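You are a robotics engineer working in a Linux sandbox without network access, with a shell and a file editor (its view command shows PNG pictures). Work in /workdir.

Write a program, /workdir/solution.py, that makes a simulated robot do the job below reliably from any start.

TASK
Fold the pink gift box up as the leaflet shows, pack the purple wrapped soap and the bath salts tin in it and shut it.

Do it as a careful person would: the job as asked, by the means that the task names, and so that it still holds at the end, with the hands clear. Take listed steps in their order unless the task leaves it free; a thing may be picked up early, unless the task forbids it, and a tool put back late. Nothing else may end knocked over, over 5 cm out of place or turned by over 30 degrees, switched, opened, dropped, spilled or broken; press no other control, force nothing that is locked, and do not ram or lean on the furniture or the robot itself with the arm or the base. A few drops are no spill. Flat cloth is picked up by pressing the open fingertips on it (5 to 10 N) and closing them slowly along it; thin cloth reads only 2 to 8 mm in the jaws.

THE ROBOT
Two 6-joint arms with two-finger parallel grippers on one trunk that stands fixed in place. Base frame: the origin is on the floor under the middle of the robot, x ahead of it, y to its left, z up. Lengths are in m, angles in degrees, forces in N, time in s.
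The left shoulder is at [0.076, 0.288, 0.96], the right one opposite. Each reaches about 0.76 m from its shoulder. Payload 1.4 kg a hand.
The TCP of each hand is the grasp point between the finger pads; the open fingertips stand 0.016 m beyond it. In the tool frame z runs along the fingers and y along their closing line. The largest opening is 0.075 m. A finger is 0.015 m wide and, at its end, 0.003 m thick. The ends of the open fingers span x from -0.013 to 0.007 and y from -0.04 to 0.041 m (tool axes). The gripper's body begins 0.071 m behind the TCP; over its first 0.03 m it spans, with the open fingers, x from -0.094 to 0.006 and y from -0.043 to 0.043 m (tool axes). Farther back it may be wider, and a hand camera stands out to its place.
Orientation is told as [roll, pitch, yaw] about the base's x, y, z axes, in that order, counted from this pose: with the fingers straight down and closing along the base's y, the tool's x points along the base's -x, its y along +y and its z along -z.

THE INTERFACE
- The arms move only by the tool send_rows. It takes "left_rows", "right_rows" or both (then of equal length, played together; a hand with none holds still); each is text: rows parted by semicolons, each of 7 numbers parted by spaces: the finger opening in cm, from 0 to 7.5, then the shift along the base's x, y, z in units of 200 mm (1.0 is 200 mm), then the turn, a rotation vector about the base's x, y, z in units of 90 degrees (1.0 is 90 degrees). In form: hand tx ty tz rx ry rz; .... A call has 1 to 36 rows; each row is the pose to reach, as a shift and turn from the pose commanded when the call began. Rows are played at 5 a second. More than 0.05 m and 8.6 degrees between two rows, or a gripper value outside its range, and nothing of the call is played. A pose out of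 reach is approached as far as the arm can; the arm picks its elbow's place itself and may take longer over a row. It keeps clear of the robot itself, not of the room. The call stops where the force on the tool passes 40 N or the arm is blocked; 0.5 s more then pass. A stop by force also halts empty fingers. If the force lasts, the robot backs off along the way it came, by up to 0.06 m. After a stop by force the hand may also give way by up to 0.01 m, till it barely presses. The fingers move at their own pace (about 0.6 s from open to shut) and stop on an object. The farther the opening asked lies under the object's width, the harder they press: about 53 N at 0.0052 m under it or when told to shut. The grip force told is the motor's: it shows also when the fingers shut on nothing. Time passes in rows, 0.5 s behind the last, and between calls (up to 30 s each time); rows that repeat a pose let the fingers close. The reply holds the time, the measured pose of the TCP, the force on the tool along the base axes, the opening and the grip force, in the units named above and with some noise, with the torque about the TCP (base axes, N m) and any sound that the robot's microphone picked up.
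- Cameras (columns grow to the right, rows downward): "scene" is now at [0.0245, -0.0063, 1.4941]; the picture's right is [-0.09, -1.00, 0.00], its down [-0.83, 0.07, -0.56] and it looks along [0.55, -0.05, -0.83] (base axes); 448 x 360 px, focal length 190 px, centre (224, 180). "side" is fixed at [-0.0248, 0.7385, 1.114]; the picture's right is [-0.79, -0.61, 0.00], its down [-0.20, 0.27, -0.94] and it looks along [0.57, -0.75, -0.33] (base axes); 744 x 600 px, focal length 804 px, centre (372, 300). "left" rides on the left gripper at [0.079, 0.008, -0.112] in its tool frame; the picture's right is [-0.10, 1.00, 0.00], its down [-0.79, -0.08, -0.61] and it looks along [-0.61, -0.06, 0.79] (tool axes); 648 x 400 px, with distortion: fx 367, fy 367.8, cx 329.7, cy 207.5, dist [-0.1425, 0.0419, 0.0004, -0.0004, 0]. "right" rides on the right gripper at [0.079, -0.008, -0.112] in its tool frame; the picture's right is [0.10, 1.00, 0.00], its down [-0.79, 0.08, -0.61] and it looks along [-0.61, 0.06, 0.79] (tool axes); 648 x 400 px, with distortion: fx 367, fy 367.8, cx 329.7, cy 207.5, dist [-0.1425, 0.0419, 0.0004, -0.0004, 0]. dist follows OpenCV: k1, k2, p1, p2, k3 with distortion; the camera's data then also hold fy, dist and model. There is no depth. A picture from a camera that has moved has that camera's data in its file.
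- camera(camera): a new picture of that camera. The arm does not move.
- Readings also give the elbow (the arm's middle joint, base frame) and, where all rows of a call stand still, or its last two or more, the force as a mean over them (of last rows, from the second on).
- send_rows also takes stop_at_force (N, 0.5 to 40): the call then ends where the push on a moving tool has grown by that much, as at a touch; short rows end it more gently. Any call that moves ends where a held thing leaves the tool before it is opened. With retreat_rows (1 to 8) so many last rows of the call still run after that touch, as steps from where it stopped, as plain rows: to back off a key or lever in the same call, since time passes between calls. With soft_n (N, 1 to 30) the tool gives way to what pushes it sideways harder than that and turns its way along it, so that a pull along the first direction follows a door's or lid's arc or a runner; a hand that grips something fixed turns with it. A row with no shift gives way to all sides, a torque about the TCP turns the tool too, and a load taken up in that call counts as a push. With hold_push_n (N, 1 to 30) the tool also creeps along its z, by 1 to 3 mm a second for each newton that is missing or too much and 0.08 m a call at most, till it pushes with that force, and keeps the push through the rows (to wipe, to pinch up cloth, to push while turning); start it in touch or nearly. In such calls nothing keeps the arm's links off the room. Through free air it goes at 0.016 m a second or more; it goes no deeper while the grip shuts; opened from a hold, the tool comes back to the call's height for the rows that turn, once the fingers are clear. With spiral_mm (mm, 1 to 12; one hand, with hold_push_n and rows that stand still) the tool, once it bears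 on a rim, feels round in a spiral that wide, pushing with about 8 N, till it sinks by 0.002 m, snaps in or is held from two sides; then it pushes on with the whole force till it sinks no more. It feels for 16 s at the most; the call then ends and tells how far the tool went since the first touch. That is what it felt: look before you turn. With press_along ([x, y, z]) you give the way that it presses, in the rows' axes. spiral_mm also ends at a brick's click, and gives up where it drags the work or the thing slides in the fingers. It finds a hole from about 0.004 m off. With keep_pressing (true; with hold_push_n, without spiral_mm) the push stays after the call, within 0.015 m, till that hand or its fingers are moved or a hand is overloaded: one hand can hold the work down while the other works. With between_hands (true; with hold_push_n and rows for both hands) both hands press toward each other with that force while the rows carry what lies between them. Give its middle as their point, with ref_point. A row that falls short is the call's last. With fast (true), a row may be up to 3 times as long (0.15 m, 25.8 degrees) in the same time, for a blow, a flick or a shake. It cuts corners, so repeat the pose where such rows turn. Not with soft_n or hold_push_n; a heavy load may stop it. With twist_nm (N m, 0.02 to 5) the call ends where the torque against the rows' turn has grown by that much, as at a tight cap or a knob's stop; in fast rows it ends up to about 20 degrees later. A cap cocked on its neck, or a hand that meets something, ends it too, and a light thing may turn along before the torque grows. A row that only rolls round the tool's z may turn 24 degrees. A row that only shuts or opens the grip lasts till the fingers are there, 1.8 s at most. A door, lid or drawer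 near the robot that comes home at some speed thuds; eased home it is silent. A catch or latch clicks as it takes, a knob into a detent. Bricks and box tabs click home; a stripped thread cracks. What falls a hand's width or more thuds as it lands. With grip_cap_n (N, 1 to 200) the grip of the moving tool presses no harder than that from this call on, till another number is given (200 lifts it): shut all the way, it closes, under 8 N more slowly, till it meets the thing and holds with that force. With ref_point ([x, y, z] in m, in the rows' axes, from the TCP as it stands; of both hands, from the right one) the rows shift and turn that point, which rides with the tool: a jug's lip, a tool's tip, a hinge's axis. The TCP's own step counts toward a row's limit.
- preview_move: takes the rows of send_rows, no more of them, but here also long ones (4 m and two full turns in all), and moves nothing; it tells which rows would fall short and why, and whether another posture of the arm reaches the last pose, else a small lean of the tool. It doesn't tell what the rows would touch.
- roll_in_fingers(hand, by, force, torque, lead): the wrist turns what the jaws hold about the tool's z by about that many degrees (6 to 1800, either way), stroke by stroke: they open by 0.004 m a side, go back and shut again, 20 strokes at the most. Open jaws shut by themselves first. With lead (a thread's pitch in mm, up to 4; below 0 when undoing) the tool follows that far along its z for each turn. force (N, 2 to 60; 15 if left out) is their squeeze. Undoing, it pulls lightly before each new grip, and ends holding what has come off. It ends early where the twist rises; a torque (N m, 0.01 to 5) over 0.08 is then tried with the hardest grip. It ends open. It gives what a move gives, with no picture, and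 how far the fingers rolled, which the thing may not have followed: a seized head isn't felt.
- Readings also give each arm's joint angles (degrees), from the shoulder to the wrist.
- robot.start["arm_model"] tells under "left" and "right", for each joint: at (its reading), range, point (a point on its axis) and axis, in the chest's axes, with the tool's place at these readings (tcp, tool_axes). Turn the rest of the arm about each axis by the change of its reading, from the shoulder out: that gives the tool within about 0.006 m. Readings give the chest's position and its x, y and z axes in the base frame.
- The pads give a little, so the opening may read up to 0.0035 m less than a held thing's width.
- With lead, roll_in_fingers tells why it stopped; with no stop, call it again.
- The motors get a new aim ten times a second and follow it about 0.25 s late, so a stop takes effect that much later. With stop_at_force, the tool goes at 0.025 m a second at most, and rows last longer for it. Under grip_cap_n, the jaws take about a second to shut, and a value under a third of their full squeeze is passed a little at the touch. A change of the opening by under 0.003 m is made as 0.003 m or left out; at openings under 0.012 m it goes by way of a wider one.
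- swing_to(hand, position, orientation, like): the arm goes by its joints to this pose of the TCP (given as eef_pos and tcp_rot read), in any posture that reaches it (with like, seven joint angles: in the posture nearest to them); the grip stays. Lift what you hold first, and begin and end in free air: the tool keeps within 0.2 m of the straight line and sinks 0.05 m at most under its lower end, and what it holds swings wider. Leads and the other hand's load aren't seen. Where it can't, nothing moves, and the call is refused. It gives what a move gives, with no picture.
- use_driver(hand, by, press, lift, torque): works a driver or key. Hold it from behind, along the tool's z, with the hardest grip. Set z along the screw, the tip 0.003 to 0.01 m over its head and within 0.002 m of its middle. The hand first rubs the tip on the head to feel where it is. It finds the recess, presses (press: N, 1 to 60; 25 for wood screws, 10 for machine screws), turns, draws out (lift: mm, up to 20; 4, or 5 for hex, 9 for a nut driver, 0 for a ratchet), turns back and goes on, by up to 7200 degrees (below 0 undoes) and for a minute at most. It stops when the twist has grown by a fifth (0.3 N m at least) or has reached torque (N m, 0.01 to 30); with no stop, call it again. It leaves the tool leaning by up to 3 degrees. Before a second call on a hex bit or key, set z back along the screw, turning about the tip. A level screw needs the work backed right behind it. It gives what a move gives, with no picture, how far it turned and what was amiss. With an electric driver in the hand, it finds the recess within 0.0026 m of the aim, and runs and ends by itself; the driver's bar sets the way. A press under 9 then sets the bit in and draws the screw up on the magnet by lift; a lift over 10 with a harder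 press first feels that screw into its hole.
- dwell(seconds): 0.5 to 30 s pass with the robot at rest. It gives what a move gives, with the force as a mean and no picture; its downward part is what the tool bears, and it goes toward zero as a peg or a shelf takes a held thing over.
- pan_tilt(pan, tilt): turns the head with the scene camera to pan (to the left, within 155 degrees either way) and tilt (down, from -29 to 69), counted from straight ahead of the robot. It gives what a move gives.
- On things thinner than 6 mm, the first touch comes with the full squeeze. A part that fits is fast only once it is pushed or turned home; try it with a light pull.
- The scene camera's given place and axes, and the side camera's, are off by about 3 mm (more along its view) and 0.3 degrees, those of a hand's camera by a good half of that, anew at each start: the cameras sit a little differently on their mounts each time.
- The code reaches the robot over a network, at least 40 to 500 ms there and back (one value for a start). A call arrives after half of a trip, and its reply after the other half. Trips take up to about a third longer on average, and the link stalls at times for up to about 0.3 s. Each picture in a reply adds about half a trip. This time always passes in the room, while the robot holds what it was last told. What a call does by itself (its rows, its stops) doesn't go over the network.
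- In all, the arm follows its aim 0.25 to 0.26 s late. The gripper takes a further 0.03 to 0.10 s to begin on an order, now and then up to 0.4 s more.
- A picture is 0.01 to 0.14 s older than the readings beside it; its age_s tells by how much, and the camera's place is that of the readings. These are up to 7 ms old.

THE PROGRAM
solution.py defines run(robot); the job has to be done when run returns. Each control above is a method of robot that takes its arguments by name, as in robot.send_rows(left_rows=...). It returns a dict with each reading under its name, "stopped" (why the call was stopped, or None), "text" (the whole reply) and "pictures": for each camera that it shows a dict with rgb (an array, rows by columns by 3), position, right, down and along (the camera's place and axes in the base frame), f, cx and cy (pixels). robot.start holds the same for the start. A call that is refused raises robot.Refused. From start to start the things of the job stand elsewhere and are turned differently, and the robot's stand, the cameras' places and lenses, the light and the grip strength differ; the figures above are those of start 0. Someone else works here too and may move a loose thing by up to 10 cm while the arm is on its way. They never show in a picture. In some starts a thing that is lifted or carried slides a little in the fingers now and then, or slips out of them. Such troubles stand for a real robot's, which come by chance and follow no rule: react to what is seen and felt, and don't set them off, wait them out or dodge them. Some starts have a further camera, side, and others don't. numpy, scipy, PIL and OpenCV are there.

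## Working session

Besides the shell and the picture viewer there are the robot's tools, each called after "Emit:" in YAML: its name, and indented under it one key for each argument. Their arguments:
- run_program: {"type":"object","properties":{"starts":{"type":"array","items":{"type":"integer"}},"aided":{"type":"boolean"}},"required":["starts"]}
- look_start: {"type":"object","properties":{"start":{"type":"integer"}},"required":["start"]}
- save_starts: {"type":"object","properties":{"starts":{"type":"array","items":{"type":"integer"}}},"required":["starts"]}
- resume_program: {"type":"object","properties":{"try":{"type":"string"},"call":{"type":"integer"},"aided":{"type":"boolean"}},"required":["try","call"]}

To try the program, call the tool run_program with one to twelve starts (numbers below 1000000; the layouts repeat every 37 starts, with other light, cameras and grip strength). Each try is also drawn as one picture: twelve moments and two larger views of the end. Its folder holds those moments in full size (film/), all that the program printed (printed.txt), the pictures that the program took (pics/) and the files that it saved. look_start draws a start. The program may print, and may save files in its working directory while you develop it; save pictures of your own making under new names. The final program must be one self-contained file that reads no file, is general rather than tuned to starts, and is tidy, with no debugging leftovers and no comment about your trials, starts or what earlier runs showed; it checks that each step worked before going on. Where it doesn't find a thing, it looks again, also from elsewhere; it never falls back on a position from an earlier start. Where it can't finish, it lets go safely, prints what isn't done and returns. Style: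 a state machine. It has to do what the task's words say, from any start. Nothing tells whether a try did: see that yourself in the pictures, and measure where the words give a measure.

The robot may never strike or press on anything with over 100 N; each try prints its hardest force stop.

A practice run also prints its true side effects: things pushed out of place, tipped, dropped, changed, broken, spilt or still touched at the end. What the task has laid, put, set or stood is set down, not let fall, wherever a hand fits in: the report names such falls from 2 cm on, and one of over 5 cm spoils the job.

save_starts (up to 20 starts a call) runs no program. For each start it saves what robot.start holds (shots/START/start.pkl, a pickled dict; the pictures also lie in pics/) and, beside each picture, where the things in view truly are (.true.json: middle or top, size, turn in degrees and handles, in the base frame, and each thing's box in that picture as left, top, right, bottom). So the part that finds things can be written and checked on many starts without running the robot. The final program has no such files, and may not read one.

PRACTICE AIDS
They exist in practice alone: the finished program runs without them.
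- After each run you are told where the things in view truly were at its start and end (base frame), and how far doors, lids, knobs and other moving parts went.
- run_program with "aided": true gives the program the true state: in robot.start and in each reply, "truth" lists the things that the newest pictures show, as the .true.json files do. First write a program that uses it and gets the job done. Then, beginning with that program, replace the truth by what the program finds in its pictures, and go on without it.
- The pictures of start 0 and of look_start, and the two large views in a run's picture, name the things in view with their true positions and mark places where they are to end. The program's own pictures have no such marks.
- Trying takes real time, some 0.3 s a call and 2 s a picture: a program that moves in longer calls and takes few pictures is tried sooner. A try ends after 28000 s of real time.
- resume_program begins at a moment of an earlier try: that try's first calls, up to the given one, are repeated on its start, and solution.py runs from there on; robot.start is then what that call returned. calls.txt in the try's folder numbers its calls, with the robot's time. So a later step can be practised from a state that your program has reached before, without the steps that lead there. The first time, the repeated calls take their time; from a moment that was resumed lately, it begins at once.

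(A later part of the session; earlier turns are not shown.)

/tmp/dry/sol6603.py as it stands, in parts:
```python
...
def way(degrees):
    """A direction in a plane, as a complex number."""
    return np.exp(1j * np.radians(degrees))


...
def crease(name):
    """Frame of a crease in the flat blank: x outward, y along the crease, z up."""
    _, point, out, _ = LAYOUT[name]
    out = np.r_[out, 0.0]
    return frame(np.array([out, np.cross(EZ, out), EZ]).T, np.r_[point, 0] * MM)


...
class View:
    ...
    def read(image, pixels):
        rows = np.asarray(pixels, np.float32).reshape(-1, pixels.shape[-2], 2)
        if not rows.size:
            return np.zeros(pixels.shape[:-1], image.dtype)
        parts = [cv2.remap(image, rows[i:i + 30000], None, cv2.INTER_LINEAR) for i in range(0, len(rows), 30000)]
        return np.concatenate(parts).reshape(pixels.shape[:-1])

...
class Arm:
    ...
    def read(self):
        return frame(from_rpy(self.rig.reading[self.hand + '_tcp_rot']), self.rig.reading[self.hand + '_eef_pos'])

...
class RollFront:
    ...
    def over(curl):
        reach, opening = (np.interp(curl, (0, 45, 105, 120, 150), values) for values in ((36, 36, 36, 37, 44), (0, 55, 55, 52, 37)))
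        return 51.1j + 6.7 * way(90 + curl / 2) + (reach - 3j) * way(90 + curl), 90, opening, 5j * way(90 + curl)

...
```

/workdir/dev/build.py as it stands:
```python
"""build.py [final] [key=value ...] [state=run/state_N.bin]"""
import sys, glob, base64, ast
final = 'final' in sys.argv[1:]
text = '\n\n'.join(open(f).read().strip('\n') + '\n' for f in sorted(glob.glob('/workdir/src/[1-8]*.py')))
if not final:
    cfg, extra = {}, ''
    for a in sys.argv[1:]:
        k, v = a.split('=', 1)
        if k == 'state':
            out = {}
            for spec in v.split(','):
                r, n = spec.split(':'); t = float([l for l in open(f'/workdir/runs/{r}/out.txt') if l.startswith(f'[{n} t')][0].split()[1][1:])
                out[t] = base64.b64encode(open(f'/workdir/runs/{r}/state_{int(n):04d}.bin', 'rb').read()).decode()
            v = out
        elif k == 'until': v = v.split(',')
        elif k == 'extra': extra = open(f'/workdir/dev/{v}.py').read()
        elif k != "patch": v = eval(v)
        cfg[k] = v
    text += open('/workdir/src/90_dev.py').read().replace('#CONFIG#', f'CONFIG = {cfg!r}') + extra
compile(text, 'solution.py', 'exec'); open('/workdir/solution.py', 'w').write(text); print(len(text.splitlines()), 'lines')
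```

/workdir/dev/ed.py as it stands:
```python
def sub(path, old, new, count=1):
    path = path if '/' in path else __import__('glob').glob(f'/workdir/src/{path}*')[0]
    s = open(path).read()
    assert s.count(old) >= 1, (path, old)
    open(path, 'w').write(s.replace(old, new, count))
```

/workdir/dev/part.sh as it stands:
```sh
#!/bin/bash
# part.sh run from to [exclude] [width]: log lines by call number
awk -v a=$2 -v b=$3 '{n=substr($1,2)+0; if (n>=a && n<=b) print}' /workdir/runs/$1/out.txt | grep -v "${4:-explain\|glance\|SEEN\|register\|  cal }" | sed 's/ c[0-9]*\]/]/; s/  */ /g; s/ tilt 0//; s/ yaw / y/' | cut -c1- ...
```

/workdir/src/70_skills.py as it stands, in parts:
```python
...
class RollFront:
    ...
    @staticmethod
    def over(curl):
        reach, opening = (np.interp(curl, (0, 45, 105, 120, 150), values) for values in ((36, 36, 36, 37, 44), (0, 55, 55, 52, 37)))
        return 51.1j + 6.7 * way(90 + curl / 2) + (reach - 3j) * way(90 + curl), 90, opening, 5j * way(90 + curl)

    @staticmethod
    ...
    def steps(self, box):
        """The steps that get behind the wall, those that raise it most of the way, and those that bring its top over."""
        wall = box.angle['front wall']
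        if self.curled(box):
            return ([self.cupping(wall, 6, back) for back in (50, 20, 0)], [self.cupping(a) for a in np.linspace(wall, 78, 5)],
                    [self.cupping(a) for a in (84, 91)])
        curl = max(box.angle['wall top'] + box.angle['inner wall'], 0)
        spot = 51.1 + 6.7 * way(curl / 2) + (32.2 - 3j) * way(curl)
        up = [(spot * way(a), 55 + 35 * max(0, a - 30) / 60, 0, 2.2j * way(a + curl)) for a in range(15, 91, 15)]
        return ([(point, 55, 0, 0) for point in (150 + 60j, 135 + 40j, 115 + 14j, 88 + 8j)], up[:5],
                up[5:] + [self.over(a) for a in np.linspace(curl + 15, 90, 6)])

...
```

```bash
cd /workdir; dev/part.sh 103_start16 342 420 'zzzz' 230 | head -110
```

```text
[342 t1011] explain 2 n 270/323 share 0.84 score 7734 missed [] | 454,53,722 y-16.5 fw=48 wt=10 iw=12 rs=74 rfe=70 rbe=85 ls=76 lfe=74 lbe=88
[342 t1011] SEEN 454,53,721 y-16.5 fw=48 wt=10 iw=12 rs=74 rfe=70 rbe=85 ls=76 lfe=74 lbe=88
[342 t1011] TRUE 455,48,722 y-16.0 fw=47 wt=24 rs=74 rfe=72 rbe=87 ls=76 lfe=74 lbe=88
[342 t1011] == WORK roll the front wall in right flip=1 tilt=0 y=0 cost=0.10 | left side=left side flip=1 tilt=-40.00 y=-20.00 cost=0.26
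[345 t1022] glance n 62/82 share 0.76 score 2692 missed [] view [ 0.2 0.5 -1. 0.1 0.1 0.1] box 0,0
[346 t1024] take:596 l miss 3,-1,4 w28 F -3,1,1 
[347 t1025] sett:816 l miss -2,0,1 w28 F 2,0,-1 
[348 t1027] take:598 l miss -4,0,0 w2 F 1,0,0 460,47,722
[349 t1028] do:918 l miss 0,0,0 w2 p 0,0,-2 F 3,1,0 458,48,722 ls=73 lfe=72
[351 t1034] glance n 83/96 share 0.86 score 1674 missed [] view [-0.4 0.3 -0.2 0. 0. 0. ] box 0,0
[352 t1037] do:928 r miss 0,2,2 w0 F -2,-1,1 457,48,722
[353 t1038] do:929 l miss 1,-2,1 w2 p 0,0,-10 F 1,-1,9 457,48,721
[354 t1042] do:930 r miss -3,-6,0 w0 p 1,2,0 F -7,-4,0 fw=73 wt=31 iw=2 rs=71 rfe=83 ls=72 lfe=84
[355 t1044] do:931 l miss 0,-2,2 w2 p 0,0,-10 F -3,0,9 ls=89 lfe=88
[356 t1048] do:932 r miss 3,9,16 w56 p 0,0,-5 F -4,-3,0 fw=64 wt=26 rs=73 rfe=80 iw=0
[357 t1049] do:937 r miss 5,11,16 w56 p 0,0,-5 F -1,-2,1 fw=62 rfe=79 lfe=87
[358 t1051] do:937 r miss 6,12,17 w52 p 0,0,-5 F 2,1,1 
[359 t1052] do:937 r miss 8,17,7 w45 p 0,0,-5 F -5,-5,5 wt=28
[360 t1054] do:937 r miss 11,25,1 w37 p 0,0,-5 F 0,-2,7 fw=53 wt=39 rfe=75 lfe=86
[361 t1055] do:944 r miss 7,17,-2 w18 F 3,1,1 458,49,721 fw=72 wt=19 rs=71 rfe=83 lfe=88
[362 t1056] tuck:836 r miss 4,13,-2 w18 F 0,-2,2 wt=18
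[363 t1059] tuck:837 r miss 0,6,-5 w2 F 0,1,0 459,49,722 fw=90 wt=4 rfe=91 lfe=90
[364 t1061] tuck:840 r miss 2,6,-2 w2 p 0,0,-20 F 2,1,19 459,48,721 rfe=90 ls=88
[365 t1063] tuck:842 r miss 2,6,-2 w2 p 0,0,-20 F -1,-1,20 wt=5
[366 t1065] tuck:842 r miss 2,7,-2 w3 p 0,0,-20 F -1,0,19 
[367 t1066] tuck:842 r miss 1,8,-1 w3 p 0,0,-20 F -2,-1,20 fw=89 wt=7 rfe=89
[368 t1068] tuck:843 r miss -1,0,-3 w3 F -1,-1,0 ls=89
[369 t1070] tuck:836 r miss 3,6,-14 w18 F -1,-2,6 fw=78 wt=15 rfe=85 lfe=89
[370 t1073] tuck:837 r miss 1,4,-15 w2 F -3,-3,5 459,49,721 fw=90 wt=5 rfe=91 lfe=90
[371 t1075] tuck:840 r miss 2,5,-12 w2 p 0,0,-20 F -3,-4,25 
[372 t1077] tuck:842 r miss 2,5,-12 w2 p 0,0,-20 F -3,-3,26 
[373 t1078] tuck:842 r miss 2,6,-12 w2 p 0,0,-20 F -3,-4,26 
[374 t1080] tuck:842 r miss 2,6,-12 w3 p 0,0,-20 F -3,-3,25 
[375 t1082] tuck:843 r miss -1,0,-3 w3 F 0,-1,0 459,49,722 wt=6
[376 t1084] tuck:836 r miss 0,6,-3 w18 F -3,-1,0 459,49,721 fw=81 wt=14 rfe=86 lfe=89
[377 t1086] tuck:837 r miss 0,4,-4 w2 F -3,-2,1 fw=90 wt=5 rfe=91 lfe=90
[378 t1088] tuck:840 r miss 1,6,-1 w2 p 0,0,-20 F -4,-2,20 
[379 t1090] tuck:842 r miss 1,6,-1 w2 p 0,0,-20 F -2,0,20 wt=6
[380 t1091] tuck:842 r miss 1,6,-1 w3 p 0,0,-20 F 1,0,20 
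[381 t1093] tuck:842 r miss 1,6,-1 w3 p 0,0,-20 F -4,-2,20 
[382 t1095] tuck:843 r miss 0,0,-3 w3 F -7,-4,-2 459,49,722 wt=7 rfe=90
[383 t1097] tuck:836 r miss 2,7,-18 w18 F 1,0,9 459,49,721 fw=78 wt=16 rfe=85 lfe=89
[384 t1100] tuck:837 r miss 1,4,-19 w2 F -1,-1,9 fw=90 wt=4 rfe=91 lfe=90
[385 t1102] tuck:840 r miss 3,6,-15 w2 p 0,0,-20 F -1,-1,27 
[386 t1104] tuck:842 r miss 2,5,-16 w2 p 0,0,-20 F -3,-2,28 wt=5
[387 t1105] tuck:842 r miss 2,6,-15 w2 p 0,0,-20 F -2,-2,28 
[388 t1107] tuck:842 r miss 3,6,-15 w3 p 0,0,-20 F -2,-2,28 
[389 t1109] tuck:843 r miss -2,-1,-4 w3 F -2,0,-1 wt=6 rfe=90
[390 t1111] tuck:836 r miss 1,6,-5 w18 F -4,-4,0 fw=79 wt=14 rfe=86 lfe=89
[391 t1113] tuck:837 r miss 0,4,-6 w2 F -6,-3,2 fw=90 wt=4 rfe=91 lfe=90
[392 t1115] tuck:840 r miss 1,6,-3 w2 p 0,0,-20 F -4,-2,21 
[393 t1117] tuck:842 r miss 1,6,-3 w2 p 0,0,-20 F 1,0,22 wt=5
[394 t1118] tuck:842 r miss 1,5,-3 w3 p 0,0,-20 F -1,-1,22 
[395 t1120] tuck:842 r miss 1,6,-3 w3 p 0,0,-20 F 0,0,22 
[396 t1122] tuck:843 r miss -1,1,-3 w3 F 3,2,0 wt=7 rfe=90
[397 t1124] let_:602 r miss 1,5,-1 w30 F 1,2,-1 fw=69 wt=19 rfe=82 lfe=88
[398 t1126] let_:603 r miss 1,6,5 w30 F 0,0,0 fw=50 wt=24 rfe=72 lfe=86
[399 t1128] let_:602 l miss 6,-4,10 w22 F -1,1,-2 459,49,722 ls=76 lfe=76
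[400 t1130] let_:603 l miss 1,-1,1 w22 F 0,-1,-1 
[402 t1137] explain 1 n 129/143 share 0.90 score 3883 missed [] | 453,52,721 y-16.1 fw=50 wt=13 iw=13 rs=69 rfe=72 rbe=85 ls=78 lfe=75 lbe=88
[404 t1143] explain 2 n 253/277 share 0.91 score 7323 missed [] | 454,51,721 y-16.1 fw=51 wt=12 iw=13 rs=70 rfe=73 rbe=85 ls=78 lfe=77 lbe=88
[406 t1154] explain 3 n 355/413 share 0.86 score 11939 missed [] | 455,51,721 y-16.0 fw=51 wt=12 iw=12 rs=70 rfe=73 rbe=85 ls=77 lfe=76 lbe=89
[406 t1154] SEEN 455,51,721 y-16.0 fw=51 wt=12 iw=12 rs=70 rfe=73 rbe=85 ls=77 lfe=76 lbe=89
[406 t1154] TRUE 459,49,722 y-16.0 fw=50 wt=24 rs=71 rfe=72 rbe=87 ls=76 lfe=76 lbe=88
[406 t1154] == WORK roll the front wall in right flip=1 tilt=0 y=0 cost=0.10 | left side=left side flip=1 tilt=-40.00 y=-20.00 cost=0.47
[410 t1177] glance n 51/64 share 0.80 score 2798 missed [] view [-0.1 0.8 -1.1 0.1 0.3 0.1] box 0,0
[411 t1179] take:596 l miss 3,-1,3 w28 F 0,-1,1 
[412 t1180] sett:816 l miss 0,0,2 w28 F 0,0,-2 
[413 t1182] take:598 l miss -2,0,1 w2 F 0,0,0 461,48,722 fw=49
[414 t1183] do:918 l miss 0,-1,1 w2 p 0,0,-2 F 2,0,1 460,50,722 ls=73 lfe=73
[416 t1189] glance n 88/100 share 0.88 score 1670 missed [] view [-0.4 -1.2 -0.1 -0.1 -0. -0.1] box 0,1
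[417 t1192] do:928 r miss 0,2,0 w0 F -2,-1,2 
[418 t1194] do:929 l miss 2,-3,3 w2 p 0,0,-10 F 0,0,8 460,50,721
[419 t1198] do:930 r miss -4,-7,-1 w0 p 1,2,0 F -5,-4,0 fw=74 wt=31 iw=2 rs=70 rfe=83 lfe=84
[420 t1200] do:931 l miss 1,-3,3 w2 p 0,0,-10 F -3,2,10 fw=73 ls=88 lfe=88
```

```bash
cd /workdir; cat src/80_job.py; cat src/75_pack.py
```

```text
# ---------------------------------------------------------------- the state machine

class Job:
    """Each state is a method that returns the next state."""

    def __init__(self, robot):
        self.bench = Bench(Rig(robot))
        self.tries, self.before, self.met = collections.Counter(), {}, set()
        self.skills, self.skill, self.picks, self.leg = [], None, None, None
        self.legs = self.setbacks = self.surveys = 0

    def run(self):
        state = self.start
        while state:
            try:
                state = state()
            except (Setback, ArithmeticError, LookupError, ValueError, cv2.error) as setback:
                state = self.after(setback, state)

    def after(self, setback, state):
        """The state to go on with when another has failed."""
        print(f'Setback: {setback}')
        self.setbacks += 1
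        if state == self.give_up:
            return None
        if self.setbacks > 40:
            return self.give_up
        return self.survey if state in (self.start, self.survey, self.look, self.recover) else self.recover

    def start(self):
        for arm in self.bench.arms.values():
            arm.swing(HOME[arm.hand])
        return self.survey

    def survey(self):
        bench = self.bench
        self.surveys += 1
        if self.surveys > 8:
            return self.give_up
        if bench.planner:
            bench.clear_hands()
        bench.survey((4, -12, 18)[(self.surveys - 1) % 3])
        if not any(arm.calibrated for arm in bench.arms.values()):
            bench.calibrate(bench.arms['left' if bench.box.place[1, 3] > 0 else 'right'])
        return self.look

    def look(self):
        self.bench.look()
        if self.bench.hunted:
            self.bench.find(self.bench.hunted)
        return self.choose

    def stalled(self, name):
        """Whether the last try at a fold added nothing."""
        before = self.before.get(f'fold the {name}')
        return before and self.bench.box.angle[name] < before.angle[name] + 2

    def folded(self, name, good, fair, least, patience):
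        """Whether a fold will do. It should rest at good. Fair is enough once it has stalled, and least when tries are spent."""
        spent = name in self.met or self.tries[f'fold the {name}'] >= patience
        if self.bench.box.angle[name] >= (least if spent else fair if self.stalled(name) else good):
            self.met.add(name)
            return True
        return False

    def open_steps(self):
        """The skills that would further the first step of the leaflet that is not done."""
        bench, angle = self.bench, self.bench.box.angle
        if not bench.locked():
            if angle['front wall'] >= 80:
                return [LockFront()]
            return ([Stroke(name) for name in SIDES if not self.folded(name, 75, 66, 55, 8)]
                    or [Ear(name, 112) for name in FRONT_EARS if not self.folded(name, 52, 46, 38, 2)]
                    + [Ear(name, 156) for name in BACK_EARS if not self.folded(name, 83, 75, 62, 2)]
                    or [RollFront()])
        on_lid = ([Stroke(name) for name in WINGS if not self.folded(name, 87, 83, 80, 9)]
                  or [Stroke(name) for name in ['flap'] if not self.folded(name, 50, 45, 40, 8)])
        loose = [gift for gift in bench.gifts if gift.spot is None]
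        if on_lid and len(loose) == len(bench.gifts):
            return on_lid if angle['base'] > 25 else [RaiseBack()]
        if angle['base'] > 10:
            return [SetDown()]
        for gift in loose:
            if gift.place is None:
                bench.find(gift)
        if loose:
            packs = [Pack(gift) for gift in loose]
            return [pack for pack in packs if any(o.cost < 0.9 for o in pack.takes(bench))][:1] or [Pull(loose[0])]
        return [] if angle['back wall'] > 80 and angle['lid'] > 82 else [Shut()]

    def rate(self, skill):
        """A skill's plans, what they cost where the box now is, and what its earlier tries add to that."""
        plans = skill.plans(self.bench)
        bests = [self.bench.planner.best(roles) for roles in plans]
        return SimpleNamespace(skill=skill, plans=plans, picks=bests[0][1], wear=0.15 * self.tries[skill.label],
                               cost=sum(min(cost, most) for (cost, _), most in zip(bests, DEAREST)))

    def choose(self):
        """Picks the next skill, keeping to the one in hand while it gets on, and has the box moved if that helps."""
        bench = self.bench
        self.skills = self.open_steps()
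        if not self.skills:
            return self.finish
        skills = [skill for skill in self.skills if self.tries[skill.label] < skill.PATIENCE]
        if not skills:
            return self.give_up
        if self.skill and (self.legs or not self.stalled(getattr(self.skill, 'name', None))):
            skills = [skill for skill in skills if skill.label == self.skill.label] or skills
        wishes = [self.rate(skill) for skill in skills]
        best = min(wishes, key=lambda wish: wish.cost + wish.wear)
        self.skill, self.picks = best.skill, best.picks
        if best.cost > 0.5 * sum(map(len, best.plans)) and self.legs < (2 if self.picks else 6):
            wish, self.leg = bench.planner.station(bench.box, wishes, Carry.grips(bench.box), min(best.cost, 6) + best.wear - 0.1)
            if wish:
                self.skill = wish.skill
                return self.carry
        if not self.picks:
            self.tries[self.skill.label] += 1
            raise Setback(f'no way to {self.skill.label}')
        return self.work

    def prepare(self, arms):
        """Calibrates the arms that are new to the work and parks the idle one. Tells whether the plan still holds."""
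        new = [arm for arm in arms if not arm.calibrated]
        for arm in new:
            self.bench.calibrate(arm)
        self.bench.park(*(arm for arm in self.bench.arms.values() if arm is not arms[-1]))
        return not new

    def carry(self):
        if not self.prepare([self.leg.arm]):
            return self.choose
        self.legs += 1
        Carry().do(self.bench, self.leg)
        return self.look

    def work(self):
        if not self.prepare([o.arm for o in self.picks]):
            return self.choose
        self.legs = 0
        self.tries[self.skill.label] += 1
        self.before[self.skill.label] = self.bench.box
        self.skill.do(self.bench, *self.picks)
        return self.look

    def recover(self):
        self.bench.release()
        return self.look

    def finish(self):
        self.bench.clear_hands()
        self.bench.rig.wait(20)
        self.bench.look()
        if self.open_steps():
            return self.choose
        self.bench.clear_hands()
        print('The box is folded, packed and shut.')

    def give_up(self):
        print('Not done:', ', '.join(skill.label for skill in self.skills) or 'finding the box', 'and all that follows.')
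        self.bench.release()
        self.bench.clear_hands()


def run(robot):
    Job(robot).run()
# ---------------------------------------------------------------- packing and shutting

class Pack:
    """Lifts a gift and sets it down in its half of the box."""
    PATIENCE = 7

    def __init__(self, gift):
        self.gift, self.label = gift, f'pack the {gift.name}'

    def grip(self, o):
        """The tool's pose on the gift, and the gift's place in the tool once the pads have squared it up."""
        gift, level = self.gift, turn(EZ * np.radians(o.roll))
        R = turn(EY * np.radians(o.lean)) @ DOWN
        canted = gift.place[:3, :3] @ level @ turn(EX * np.radians(o.cant))
        deep = gift.size[2] - 0.004 - gift.size[1] / 2 * abs(way(o.cant).imag) - 0.005 * abs(way(o.lean).imag)
        pose = tip_at(canted @ R, gift.place[:3, 3] - EZ * deep)
        return pose, inv(pose) @ frame(canted, gift.place[:3, 3])

    def takes(self, bench):
        gift = self.gift

        def trace(o):
            pose, o.cost = self.grip(o)[0], abs(o.cant) / 40 + abs(o.lean) / 150
            return [raised(backed(pose, 0.02), 0.04), pose]

        options = choices(roll=range(0, 360, 20 if gift.round else 180), lean=(0, -12, 12, -25, 25, -38, 38),
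                          cant=(0,) if gift.round else (0, -6, 6, -12, 12))
        ways = Ways(options, trace, [], 0.068, ignore=('tray', gift.name))
        return [o for arm in bench.arms.values() for o in bench.planner.picks(ways, arm, np.eye(4))]

    def setting(self, box, o):
        spot = np.array([o.half * (36 if self.gift.round else 31), 5, 2.5]) * MM + EZ * self.gift.size[2]
        return box.place @ frame(turn(EZ * np.radians(o.end)), spot) @ inv(self.grip(o)[1])

    def ways(self, bench):
        halves = [-np.sign(gift.spot[0]) for gift in bench.gifts if gift.spot is not None] or (1, -1)
        options = [SimpleNamespace(roll=o.roll, lean=o.lean, cant=o.cant, cost=o.cost, hand=o.arm.hand, errand=o.poses, half=half, end=end)
                   for o in self.takes(bench) for half in halves for end in ((0, 180) if self.gift.round else (90, -90))]

        def trace(o):
            pose = self.setting(bench.box, o)
            o.support = apply(pose, TIP)
            return [raised(pose, 0.062), pose]

        return Ways(options, trace, [bench.box] * 2, self.gift.size[1] + 0.01, touch=('base',), shun=bench.box)

    def plans(self, bench):
        return [[self.ways(bench)], *Shut().plans(bench)]

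    def aim(self, bench, o):
        """Hovers over the gift, and follows it till the hand's camera has it where it is expected."""
        gift = self.gift
        for _ in range(3):
            bench.travel(o.arm, raised(backed(self.grip(o)[0], 0.02), 0.04))
            before, found = gift.place, gift.find([o.arm.picture()], gift.place[:3, 3], 0.025)
            change = 0 if gift.round or found is None else (heading(found) - heading(before) + 90) % 180 - 90
            if found is None or abs(change) > 15:
                break
            gift.place = lying(*found[:2, 3], heading(before) + change, found[2, 3])
            if np.linalg.norm(found[:3, 3] - before[:3, 3]) < 0.01:
                return
        raise Setback(f'the {gift.name} is not where it was')

    def touch_down(self, arm, pose):
        """Lowers the open hand round the gift till a fingertip meets what the gift lies on. Gives the pose just above that."""
        arm.go(backed(pose, 0.02), pose, step=0.012, hold=1)
        arm.settle()
        arm.go(Key(raised(pose, -0.012), push=-2 * EZ), step=0.004, hold=1)
        higher = -0.012 - arm.miss()[2]
        if higher > 0.009:
            raise Setback(f'the fingers do not get round the {self.gift.name}')
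        arm.go(Key(raised(pose, higher + 0.001), push=NONE))
        return arm.aim()

    def do(self, bench, o):
        arm, gift = o.arm, self.gift
        bench.approach(arm, raised(self.setting(bench.box, o), 0.08), 0.068)
        seen_at_box = arm.chain
        bench.planner.things.pop(gift.name, None)
        bench.hunted = gift
        self.aim(bench, o)
        pose, held = self.grip(o)
        pose = self.touch_down(arm, pose)
        arm.go(Key(opening=gift.size[1] - 0.014), hold=7, grip_cap_n=gift.force)
        if not -0.006 < arm.width() - gift.size[1] < 0.009:
            raise Setback(f'the {gift.name} is not in the fingers')
        arm.load = gift.block(held)
        arm.go(raised(pose, 0.03), step=0.012, carrying=True)
        pose = self.setting(bench.box, o)
        bench.travel(arm, raised(pose, 0.062))
        arm.chain = seen_at_box
        arm.go(raised(pose, 0.05), pose, step=0.01, hold=1, carrying=True)
        arm.go(Key(push=-2 * EZ), hold=1, carrying=True)
        if arm.miss()[2] < -0.012:
            arm.go(Key(raised(pose, 0.062), push=NONE), step=0.012, carrying=True)
            bench.travel(arm, raised(self.grip(o)[0], 0.03))
            raise Setback(f'the {gift.name} does not go in')
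        arm.load, gift.place = None, pose @ held
        arm.go(Key(opening=gift.size[1] + 0.01, push=NONE), hold=3, grip_cap_n=200)
        arm.go(raised(pose, 0.08), step=0.015)


class Pull:
    """Hooks a gift that is too far off to be gripped, and draws it nearer."""
    PATIENCE = 5

    def __init__(self, gift):
        self.gift, self.label = gift, f'draw the {gift.name} nearer'

    def poses(self, o):
        place = self.gift.place @ frame(turn(EZ * np.radians(o.roll)))
        R = place[:3, :3] @ turn(EX * np.radians(o.lean)) @ turn(EZ * o.flip * np.pi / 2) @ DOWN
        return [tip_at(R, apply(place, np.array([0, y, z]) * MM)) for y, z in ((42, 30), (42, -11), (-30, -11), (-20, 30))]

    def plans(self, bench):
        def trace(o):
            o.cost, o.errand = o.lean / 150, self.poses(o)
            return o.errand

        away = [roll for roll in (0, 180) if self.gift.place[:2, 1] @ self.gift.place[:2, 3] * way(roll).real > 0]
        options = choices(roll=away, flip=FLIPS, lean=(10, 20, 30, 40, 50))
        return [[Ways(options, trace, [], 0.045, ignore=('tray', self.gift.name), shun=bench.box)]]

    def do(self, bench, o):
        poses, bench.hunted = self.poses(o), self.gift
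        bench.travel(o.arm, poses[0], 0.045)
        o.arm.go(*poses[1:], step=0.008)


class Shut:
    """One hand swings the lid over, while the other keeps the box from sliding and then tucks the flap in."""
    label, PATIENCE = 'shut the lid', 8
    # Angles of the back wall and the lid, the place on the lid that is pushed (mm), and the hand's lean.
    # The trailing finger goes down well behind the back wall, and then comes forward to back it.
    SWING = [(72, 18, 110, 35), (84, 28, 92, 35), (90, 40, 68, 35), (90, 53, 54, 35), (90, 66, 52, 35),
             (90, 66, 63, 35), (90, 73, 65, 30), (90, 80, 66, 26), (90, 90, 66, 21)]

    @staticmethod
    def state(box, wall, lid, flap=None):
        return box.bent({'back wall': wall, 'lid': lid, 'flap': box.angle['flap'] if flap is None else flap})

    def swing(self, box):
        """States of the box, with the place of the leading fingertip and the lean of its hand."""
        wall, lid = box.angle['back wall'], box.angle['lid']
        if lid > 25:
            first = [(box, box.behind('lid', 0, 190, off), 35) for off in (45, 12, -2)]
        else:
            half = self.state(box, max(wall, (wall + 72) / 2), max(lid, (lid + 18) / 2))
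            first = [(state, state.point(0, 255.6, -1.5, 'lid') + box.place[:3, :3] @ [0, off, -0.015], 35)
                     for state, off in ((box, 0.04), (box, 0.01), (half, 0.008))]
        states = [self.state(box, max(w, wall), max(a, min(lid, 63))) for w, a, _, _ in self.SWING]
        places = np.array([y for _, _, y, _ in self.SWING])
        if lid > 25:
            # A lid that has been bent before does not take the back wall along, so the trailing finger has to.
            places = np.minimum(places, 67) + 5 * (np.arange(len(places)) == 5)
        return first + [(state, state.behind('lid', 0, 122.7 + y, -2), row[3]) for state, y, row in zip(states, places, self.SWING)]

    @staticmethod
    def pushing(box, o, point, lean):
        H = box.hinge('back wall')
        x, _, z = apply(inv(H), point) / MM
        return astride(H, o, 90 - lean, x + 1j * z, inner_tip(o, 0.078))

    def tuck(self, box):
        """States of the box, with the place of the shut fingertips."""
        over, on_flap = self.state(box, 90, 63), [self.state(box, 90, *angles) for angles in ((63,), (63, 85), (63, 114), (72, 110))]
        return ([(box, box.point(0, -100, 60))] + [(over, box.point(0, y, z)) for y, z in ((-77, 42), (-112, 55), (-114, 98))]
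                + [(over, over.behind('flap', 0, 314, 18))]
                + [(state, state.behind('flap', 0, 284.6, off)) for state, off in zip(on_flap, (6, 0, 0, 0))])

    def plans(self, bench):
        box = bench.box
        swing, tuck = self.swing(box), self.tuck(box)
        swing = swing[:9:-1] + swing[:10]

        def trace(o):
            o.cost, o.support = abs(o.tilt) / 150, box.point(0, 0, 0)
            return [self.pushing(box, o, point, lean) for _, point, lean in swing]

        holder = Ways(choices(flip=FLIPS, tilt=TILTS, y=[0]), trace, [state for state, _, _ in swing], 0.075,
                      skip=(*BACK_EARS, 'back wall', 'lid', 'flap'))
        worker = Ways(fingertip_options(), lambda o: [tip_at(box.place[:3, :3] @ o.R, point) for _, point in tuck],
                      [state for state, _ in tuck], 0.0, touch=('flap', *FRONT))
        return [[worker, holder]]

    @staticmethod
    def sink(arm):
        """Presses harder, little by little, till the fingertip is down at its aim."""
        while arm.miss()[2] < 0 and arm.push[2] > -9:
            arm.go(Key(push=arm.push - EZ), hold=1)

    def do(self, bench, o, holder):
        arm, other, rig = o.arm, holder.arm, bench.rig
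        R = bench.box.place[:3, :3] @ o.R
        bench.approach(arm, tip_at(R, self.tuck(bench.box)[0][1]), 0.0)
        bench.approach(other, self.pushing(bench.box, holder, *self.swing(bench.box)[0][1:]), 0.075)
        box = bench.box
        swing = [self.pushing(box, holder, point, lean) for _, point, lean in self.swing(box)]
        tuck, back, rest = [tip_at(R, point) for _, point in self.tuck(box)], box.place[:3, 1], box.angle['flap']
        bench.expect({'back wall': 89, 'lid': 91, 'flap': 87}, {'back wall': 52, 'lid': 45, 'flap': rest},
                     {'back wall': 85, 'lid': 65, 'flap': rest}, low=-15, high=8)
        arm.go(tuck[1], step=0.01)
        other.contact = inner_tip(holder, 0.075)
        other.go(swing[1], step=0.01)
        pushes = ((0.5, 0), (1, 0), (1.5, 0), (2, 0.5), (1.5, 1.5), (0.5, 2.5), (0.5, 2))
        other.go(*(Key(pose, push=-back * a - EZ * b) for pose, (a, b) in zip(swing[2:], pushes)), Key(push=-1.5 * EZ), step=0.008, hold=1)
        arm.go(*tuck[2:6], step=0.012)
        other.contact, trims = inner_tip(holder, -0.075), {arm: NONE, other: NONE}
        for lid, flap, pose in [(63, angle, swing[8]) for angle in np.arange(114, rest + 3, -13)[::-1]] + [(72, 112, swing[9])]:
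            state = self.state(box, 90, lid, flap)
            push = state.frames['flap'][:3, 2] * 0.1 * min(flap - rest, 55)
            servo(rig, {arm: Key(tip_at(R, state.behind('flap', 0, 284.6)), push=push),
                        other: Key(pose, push=-back * (0.5 + 0.8 * push @ back) - 1.5 * EZ)}, trims)
        other.contact = inner_tip(holder, 0.075)
        other.go(Key(swing[10], push=other.push * [1, 1, 0] - 3 * EZ), step=0.004, hold=1)
        if other.miss()[2] < -0.008:
            bench.expect({'back wall': 52, 'lid': 45, 'flap': 60}, low=-20, high=20)
            other.go(Key(swing[8], push=NONE), step=0.008)
            arm.go(Key(push=NONE), shift(-0.04 * back) @ arm.aim(), step=0.01)
            other.go(*swing[7::-1], step=0.015)
            raise Setback('the flap does not go in')
        self.sink(other)
        rig.move({arm: [Key(push=NONE), shift(-0.03 * back) @ arm.aim()], other: [Key(push=other.push * EZ - back), Key()]}, step=0.01)
        other.go(Key(swing[11], push=-back - 2.5 * EZ), step=0.004, hold=2)
        self.sink(other)
        rig.wait(30)
        other.go(Key(push=NONE), *swing[7::-1], step=0.015)
```

```bash
cd /workdir; cat > /tmp/e.py <<'EOF'
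exec(open('/workdir/dev/ed.py').read())
sub('70', '''    def over(curl):
        reach, opening = (np.interp(curl, (0, 45, 105, 120, 150), values) for values in ((36, 36, 36, 37, 44), (0, 55, 55, 52, 37)))
        return 51.1j + 6.7 * way(90 + curl / 2) + (reach - 3j) * way(90 + curl), 90, opening, 5j * way(90 + curl)
''', '''    def over(curl, nearer=0):
        reach, opening = (np.interp(curl, (0, 45, 105, 120, 150), values) for values in ((36, 36, 36, 37, 44), (0, 55, 55, 52, 37)))
        return 51.1j + 6.7 * way(90 + curl / 2) + (reach - nearer - 3j) * way(90 + curl), 90, opening, 5j * way(90 + curl)
''')
sub('70', '''        curl = max(box.angle['wall top'] + box.angle['inner wall'], 0)
        spot = 51.1 + 6.7 * way(curl / 2) + (32.2 - 3j) * way(curl)
''', '''        # A top that has been bent before gives way sooner than the wall, so it is pushed nearer to its crease.
        curl, nearer = max(box.angle['wall top'] + box.angle['inner wall'], 0), 14 * (wall > 25)
        spot = 51.1 + 6.7 * way(curl / 2) + (32.2 - nearer - 3j) * way(curl)
''')
sub('70', '''[self.over(a) for a in np.linspace(curl + 15, 90, 6)])''', '''[self.over(a, nearer * min(1, 1.7 - a / 75)) for a in np.linspace(curl + 15, 90, 6)])''')
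EOF
python3 /tmp/e.py; python3 dev/build.py moves=2 time=130 state=101_start16:329; cat src/90_dev.py | head -150
```

```text
2597 lines


# ================================================================ development hooks
import base64, io, pickle, time, zlib, traceback, os
CONFIG = {}
#CONFIG#
DEV = SimpleNamespace(out=None, calls=0, truth={}, t=0, pics=0, job=None, cpu=0, views=[])
def P(*a):
    if DEV.out is None: DEV.out = open('out.txt', 'w')
    print(f'[{DEV.calls} t{DEV.t:.0f} c{time.process_time() - DEV.cpu:.0f}]', *a, file=DEV.out, flush=True)
def fm(v): return ','.join(str(int(round(x))) for x in v)
def short(n): return n.replace('pink gift box ', '').replace('lid wing', 'wing').replace('lid flap', 'flap')
def ab(k): return ''.join(w[0] for w in k.split()) if ' ' in k else k
def angles(A): return ' '.join(f'{ab(k)}={v:.0f}' for k, v in A.items() if abs(v) > 1.5)
def true_box():
    t = DEV.truth.get('pink gift box')
    if not t: return ''
    A = {short(k): v['now'] for k, v in DEV.truth.items() if k.startswith('pink gift box ') and 'now' in v}
    return f"{fm(np.array(t['centre']) * 1000)} yaw {t['yaw']:.1f} tilt {t.get('tilt', 0):.0f} " + angles({k: A[k] for k in PANELS if k in A})
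def est_box(box): return f"{fm(box.point(0, 0, 0, 'base') * 1000)} yaw {wrapped(heading(box.place)):.1f} " + angles(box.angle)

def tru(name): return next((v['now'] for k, v in DEV.truth.items() if short(k) == name), 0)
def NOTE(s, skill, o, box):
    if not DEV.truth or not CONFIG.get('notes', 1): return
    arm = o.arm; H = box.hinge(skill.name); R = H[:3, :3].T; z = -(R @ arm.pose()[:3, 2]); a = tru(skill.name)
    tips = [apply(inv(H) @ arm.pose(), inner_tip(o, m * arm.width())) * 1000 for m in (1, -1)]
    P(f'   {s:7} a={a:5.1f} lean {np.degrees(np.arctan2(-z[0], z[2])):5.1f} w {arm.width() * 1000:.1f} g {arm.grip()} pin {fm(tips[0])} out {fm(tips[1])}',
      'card', fm(R @ (DEV.truth['pink gift box']['centre'] - box.point(0, 0, 0, 'base')) * 1000), 'F', fm(R @ arm.rig.reading[arm.hand + '_force']), 'cmd', fm([np.linalg.norm(gap(arm.commanded, arm.read())[:3]) * 1000]))
_call = Rig.call
def call(self, name, **k):
    try: r = _call(self, name, **k)
    except Setback as e: P('REFUSED', name, e); raise
    DEV.calls += 1; DEV.t = r.get('time', DEV.t)
    for t in r.get('truth') or []: DEV.truth[t['name']] = t
    if name == 'camera' and CONFIG.get('pics', 1):
        for c, p in r['pictures'].items(): cv2.imwrite(f'my_{DEV.calls:04d}_{c}.jpg', p['rgb'][..., ::-1], [cv2.IMWRITE_JPEG_QUALITY, 92])
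    if r.get('stopped'): P('  stopped:', r['stopped'][:90])
    if 'heard' in r['text']: P('  ', re.findall('heard:.*', r['text']))
    if 'out of reach' in r['text']: P('   out of reach')
    return r
Rig.call = call

def changes():
    now = true_box().replace('yaw ', 'y=').replace('tilt ', 't=').split(); old = getattr(DEV, 'told', []); DEV.told = now
    return ' '.join([w for w in now if w not in old] + [w.split('=')[0] + '=0' for w in old if '=' in w and not any(v.startswith(w.split('=')[0] + '=') for v in now)])
_move = Rig.move
def move(self, keys, **k):
    f = sys._getframe(1)
    while f.f_code.co_name in ('go', 'move'): f = f.f_back
    try: _move(self, keys, **k)
    finally:
        if CONFIG.get('moves', 1) and f.f_code.co_name not in ('travel',):
            for a in keys:
                P(f"    {f.f_code.co_name[:4]}:{f.f_lineno % 1000} {a.hand[0]} miss {fm(a.miss() * 1000)} w{a.width() * 1000:.0f} {'p ' + fm(a.push) if a.push.any() else ''} F {fm(self.reading[a.hand + '_force'])}",
                  changes() if CONFIG.get('moves', 1) > 1 else '')
import sys
Rig.move = move

def traced(cls, name, before=None, after=None):
    old = getattr(cls, name)
    def new(self, *a, **k):
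        if before: before(self, *a, **k)
        r = old(self, *a, **k)
        if after: after(self, r, *a, **k)
        return r
    new.__name__ = name
    setattr(cls, name, new)

def light(view):
    v = copy.copy(view); v.__dict__.pop('odds', None); v.__dict__.pop('arm', None)
    return dict(pose=v.pose, f=v.f, centre=v.centre, size=v.size, clear=cv2.imencode('.png', v.clear)[1], jpg=cv2.imencode('.jpg', v.rgb[..., ::-1], [cv2.IMWRITE_JPEG_QUALITY, 96])[1])
def keep(kind, bench, views, **more):
    if CONFIG.get('pics', 1):
        pickle.dump(dict(views=[light(v) for v in views], place=bench.box.place, angle=bench.box.angle, fixed=bench.fixed, unsure=bench.unsure,
                         guesses=[g.angle for g in bench.guesses], truth=DEV.truth, **more), open(f'v_{DEV.calls:04d}_{kind}.pkl', 'wb'))
def fit_text(f): return f'n {f.count}/{f.expected} share {f.share:.2f} score {f.score:.0f} missed {[ab(m) for m in f.missed]}'
def explained(b, f, views):
    P('  explain', len(views), fit_text(f), '|', est_box(f.box))
    keep('look', b, views, fit=(f.box.place, f.box.angle, [v.pose for v in f.views]))
traced(Bench, 'explain', None, explained)
traced(Bench, 'look', None, lambda b, r: (P('SEEN ', est_box(b.box)), P('TRUE ', true_box())))
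traced(Bench, 'register', None, lambda b, f, v, reach: (P('  register', fit_text(f), fm(gap(f.views[0].pose, v.pose) * np.repeat([1000, 57.3], 3))),
                                                      keep('reg', b, [v], fit=(f.box.place, f.box.angle, [u.pose for u in f.views]))))
traced(Bench, 'survey', None, lambda b, r, pan: P('SURVEY', est_box(b.box), '| true', true_box(), '| edge', fm(b.planner.edge[:2, 3] * 1000),
       {k: fm(t.pose[:3, 3] * 1000) for k, t in b.planner.things.items()}))
traced(Bench, 'find', None, lambda b, r, g: P('FOUND', g.name, fm(g.place[:3, 3] * 1000), round(heading(g.place)), 'packed' * (g.spot is not None),
       '| true', [(fm(np.array(t['centre']) * 1000), t.get('yaw')) for k, t in DEV.truth.items() if k == g.name]))
_fit_arm = fit_arm
def fit_arm(arm, fits, values, centre):
    v, m = _fit_arm(arm, fits, values, centre)
    P('  cal', arm.hand, np.degrees(v[:6]).round(1), 'moved', fm(v[12:15] * 1000), np.degrees(v[15:]).round(1), 'misfit', m.round(1)); return v, m
_refine = refine
def refine(views, box, *a):
    f = _refine(views, box, *a)
    if sys._getframe(1).f_code.co_name == 'glance':
        P('  glance', fit_text(f), 'view', (gap(f.views[0].pose, views[0].pose) * np.repeat([1000, 57.3], 3)).round(1), 'box', fm(gap(f.box.place, box.place)[:2] * 1000))
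        keep('glance', DEV.job.bench, views, fit=(f.box.place, f.box.angle, [u.pose for u in f.views]))
    return f
def option(o): return o.arm.hand + ' ' + ' '.join(f'{k}={v:.2f}' if isinstance(v, float) else f'{k}={v}' for k, v in vars(o).items() if np.isscalar(v))
def chose(j, r):
    if r.__name__ == 'carry': P('== CARRY for', j.skill.label, option(j.leg), '->', est_box(j.bench.box.at(j.leg.moves[-1] @ j.bench.box.place))[:24])
    elif r.__name__ == 'work': P('== WORK', j.skill.label, ' | '.join(map(option, j.picks)))
    else: P('==', r.__name__)

class Saver(pickle.Pickler):
    def persistent_id(self, o):
        if o is DEV.job.bench.rig.robot: return 'robot'
        if isinstance(o, type) and globals().get(o.__name__) is o and o.__module__ == Box.__module__: return 'class ' + o.__name__
        if callable(o) and getattr(o, '__name__', '') == '<lambda>': return 'tint %d' % [g.tint for g in DEV.job.bench.gifts].index(o)
        if isinstance(o, np.ndarray) and o.size > 200000 and (o.ndim == 3 or o.dtype == np.float32): return 'none'
        if o is DEV.job.bench.rig.reading: return 'reading'
class Loader(pickle.Unpickler):
    def persistent_load(self, k):
        return {'robot': DEV.robot, 'none': None, 'reading': DEV.robot.start}[k] if ' ' not in k else globals().get(k[6:], SimpleNamespace) if k[0] == 'c' else gifts()[int(k[5:])].tint
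class Stop(BaseException): pass
def choosing(j):
    if CONFIG.get('save', 1):
        b = io.BytesIO(); Saver(b).dump((j, DEV.calls, DEV.truth)); open(f'state_{DEV.calls:04d}.bin', 'wb').write(zlib.compress(b.getvalue()))
    if any(s.label.endswith(w) for w in CONFIG.get('until', []) for s in j.open_steps()) or DEV.t > CONFIG.get('time', 1e9) + DEV.t0: raise Stop
traced(Job, 'choose', choosing, chose)
traced(Job, 'after', lambda j, e, s: None if isinstance(e, Setback) else P('CRASH', traceback.format_exc()))
_print = print
def print(*a, **k):
    if 'file' not in k: P('PRINT', *a)
    _print(*a, **k)

def run(robot):
    DEV.cpu, DEV.robot, DEV.t0 = time.process_time(), robot, robot.start.get('time', 0)
    try:
        if 'state' in CONFIG and not (robot.start.get('time', 9) < 0.5):
            DEV.job, DEV.calls, DEV.truth = Loader(io.BytesIO(zlib.decompress(base64.b64decode(CONFIG['state'][min(CONFIG['state'], key=lambda t: abs(t - DEV.t0))])))).load()
            DEV.job.start = DEV.job.choose
            exec(CONFIG.get('patch', ''), globals(), dict(job=DEV.job, bench=DEV.job.bench))
        else:
            for t in robot.start.get('truth') or []: DEV.truth[t['name']] = t
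            DEV.job = Job(robot)
        DEV.job.run()
    except Stop: P('STOP')
    except Exception: P('CRASH', traceback.format_exc()); _print('CRASH', traceback.format_exc()[-300:])
    P('END', true_box(), dict(DEV.job.tries), 'setbacks', DEV.job.setbacks)
```

Emit:
resume_program:
  try: "101_start16"
  call: 329
  aided: true

```text
start 16: the program ran to its end; ended at 1126 s after 55 calls; force stops 0; side effects: none; picture: runs/104_start16/film.png
truly, at the start (base frame, m): pink gift box middle [0.48, 0.195, 0.721], turned 162.0 degrees; purple wrapped soap middle [0.598, -0.204, 0.734], turned -91.0 degrees; pink gift box inside top [0.479, 0.194, 0.723], turned 162.0 degrees; bath salts tin middle [0.513, -0.197, 0.734], turned -95.0 degrees; pink gift box right side middle [0.378, 0.228, 0.721], turned to -0.0 degrees (shut 90.0, open 0.0); pink gift box right back ear middle [0.348, 0.136, 0.721], turned to 0.0 degrees (shut 90.0, open 0.0); pink gift box back wall middle [0.45, 0.103, 0.721], turned to -0.0 degrees (shut 90.0, open 0.0); pink gift box right front ear middle [0.408, 0.321, 0.721], turned to -0.0 degrees (shut 90.0, open 0.0); pink gift box lid flap middle [0.394, -0.068, 0.721], turned to 0.0 degrees (shut 90.0, open 0.0); pink gift box right lid wing middle [0.329, 0.042, 0.721], turned to 0.0 degrees (shut 90.0, open 0.0); black soap tray middle [0.555, -0.201, 0.724], turned -95.0 degrees; pink gift box front wall middle [0.51, 0.288, 0.721], turned to -0.0 degrees (shut 90.0, open 0.0); pink gift box lid middle [0.421, 0.015, 0.721], turned to -0.0 degrees (shut 90.0, open 0.0); pink gift box wall top middle [0.519, 0.315, 0.721], turned to -0.0 degrees (shut 90.0, open 0.0); pink gift box left side middle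 [0.582, 0.162, 0.721], turned to -0.0 degrees (shut 90.0, open 0.0); pink gift box inner wall middle [0.528, 0.342, 0.721], turned to 0.0 degrees (shut 90.0, open 0.0)
truly, at the end (base frame, m): pink gift box middle [0.452, 0.089, 0.722], turned -32.0 degrees; purple wrapped soap middle [0.598, -0.204, 0.734], turned -91.0 degrees; pink gift box inside top [0.453, 0.09, 0.723], turned -32.0 degrees; bath salts tin middle [0.513, -0.197, 0.734], turned -95.0 degrees; pink gift box right side middle [0.522, 0.046, 0.747], turned to 88.9 degrees (shut 90.0, open 0.0); pink gift box right front ear middle [0.461, 0.003, 0.748], turned to 89.6 degrees (shut 90.0, open 0.0); pink gift box wall top middle [0.416, 0.03, 0.773], turned to 80.2 degrees (shut 90.0, open 0.0); pink gift box inner wall middle [0.418, 0.034, 0.748], turned to 98.9 degrees (shut 90.0, open 0.0); pink gift box front wall middle [0.414, 0.028, 0.747], turned to 89.5 degrees (shut 90.0, open 0.0); pink gift box right back ear middle [0.534, 0.12, 0.748], turned to 87.2 degrees (shut 90.0, open 0.0); pink gift box left front ear middle [0.372, 0.057, 0.746], turned to 89.6 degrees (shut 90.0, open 0.0); pink gift box back wall middle [0.503, 0.172, 0.722], turned to -0.0 degrees (shut 90.0, open 0.0); pink gift box left side middle [0.383, 0.131, 0.747], turned to 91.5 degrees (shut 90.0, open 0.0); pink gift box left back ear middle [0.444, 0.176, 0.746], turned to 85.2 degrees (shut 90.0, open 0.0); black soap tray middle [0.555, -0.201, 0.724], turned -95.0 degrees; pink gift box right lid wing middle [0.634, 0.202, 0.722], turned to 0.5 degrees (shut 90.0, open 0.0)
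truly, parts that move: pink gift box right side turns from 90 (shut) to 0 (open) degrees: -0 at the start, -0 to 90 on the way, 88.9 at the end; pink gift box right back ear turns from 90 (shut) to 0 (open) degrees: 0 at the start, 0 to 87.2 on the way, 87.2 at the end; pink gift box back wall turns from 90 (shut) to 0 (open) degrees: -0 at the start, -0 to 0.9 on the way, -0 at the end; pink gift box right front ear turns from 90 (shut) to 0 (open) degrees: -0 at the start, -0 to 105.7 on the way, 89.6 at the end; pink gift box lid flap turns from 90 (shut) to 0 (open) degrees: 0 at the start, 0 to 0 on the way, 0 at the end; pink gift box right lid wing turns from 90 (shut) to 0 (open) degrees: 0 at the start, 0 to 0.5 on the way, 0.5 at the end; pink gift box front wall turns from 90 (shut) to 0 (open) degrees: -0 at the start, -0 to 90.5 on the way, 89.5 at the end; pink gift box lid turns from 90 (shut) to 0 (open) degrees: -0 at the start, -0 to -0 on the way, 0 at the end
```

```bash
cd /workdir; cat dev/build.py; python3 dev/build.py moves=2 time=3600
```

```text
"""build.py [final] [key=value ...] [state=run/state_N.bin]"""
import sys, glob, base64, ast
final = 'final' in sys.argv[1:]
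text = '\n\n'.join(open(f).read().strip('\n') + '\n' for f in sorted(glob.glob('/workdir/src/[1-8]*.py')))
if not final:
    cfg, extra = {}, ''
    for a in sys.argv[1:]:
        k, v = a.split('=', 1)
        if k == 'state':
            out = {}
            for spec in v.split(','):
                r, n = spec.split(':'); t = float([l for l in open(f'/workdir/runs/{r}/out.txt') if l.startswith(f'[{n} t')][0].split()[1][1:])
                out[t] = base64.b64encode(open(f'/workdir/runs/{r}/state_{int(n):04d}.bin', 'rb').read()).decode()
            v = out
        elif k == 'until': v = v.split(',')
        elif k == 'extra': extra = open(f'/workdir/dev/{v}.py').read()
        elif k != "patch": v = eval(v)
        cfg[k] = v
    text += open('/workdir/src/90_dev.py').read().replace('#CONFIG#', f'CONFIG = {cfg!r}') + extra
compile(text, 'solution.py', 'exec'); open('/workdir/solution.py', 'w').write(text); print(len(text.splitlines()), 'lines')
2597 lines
```

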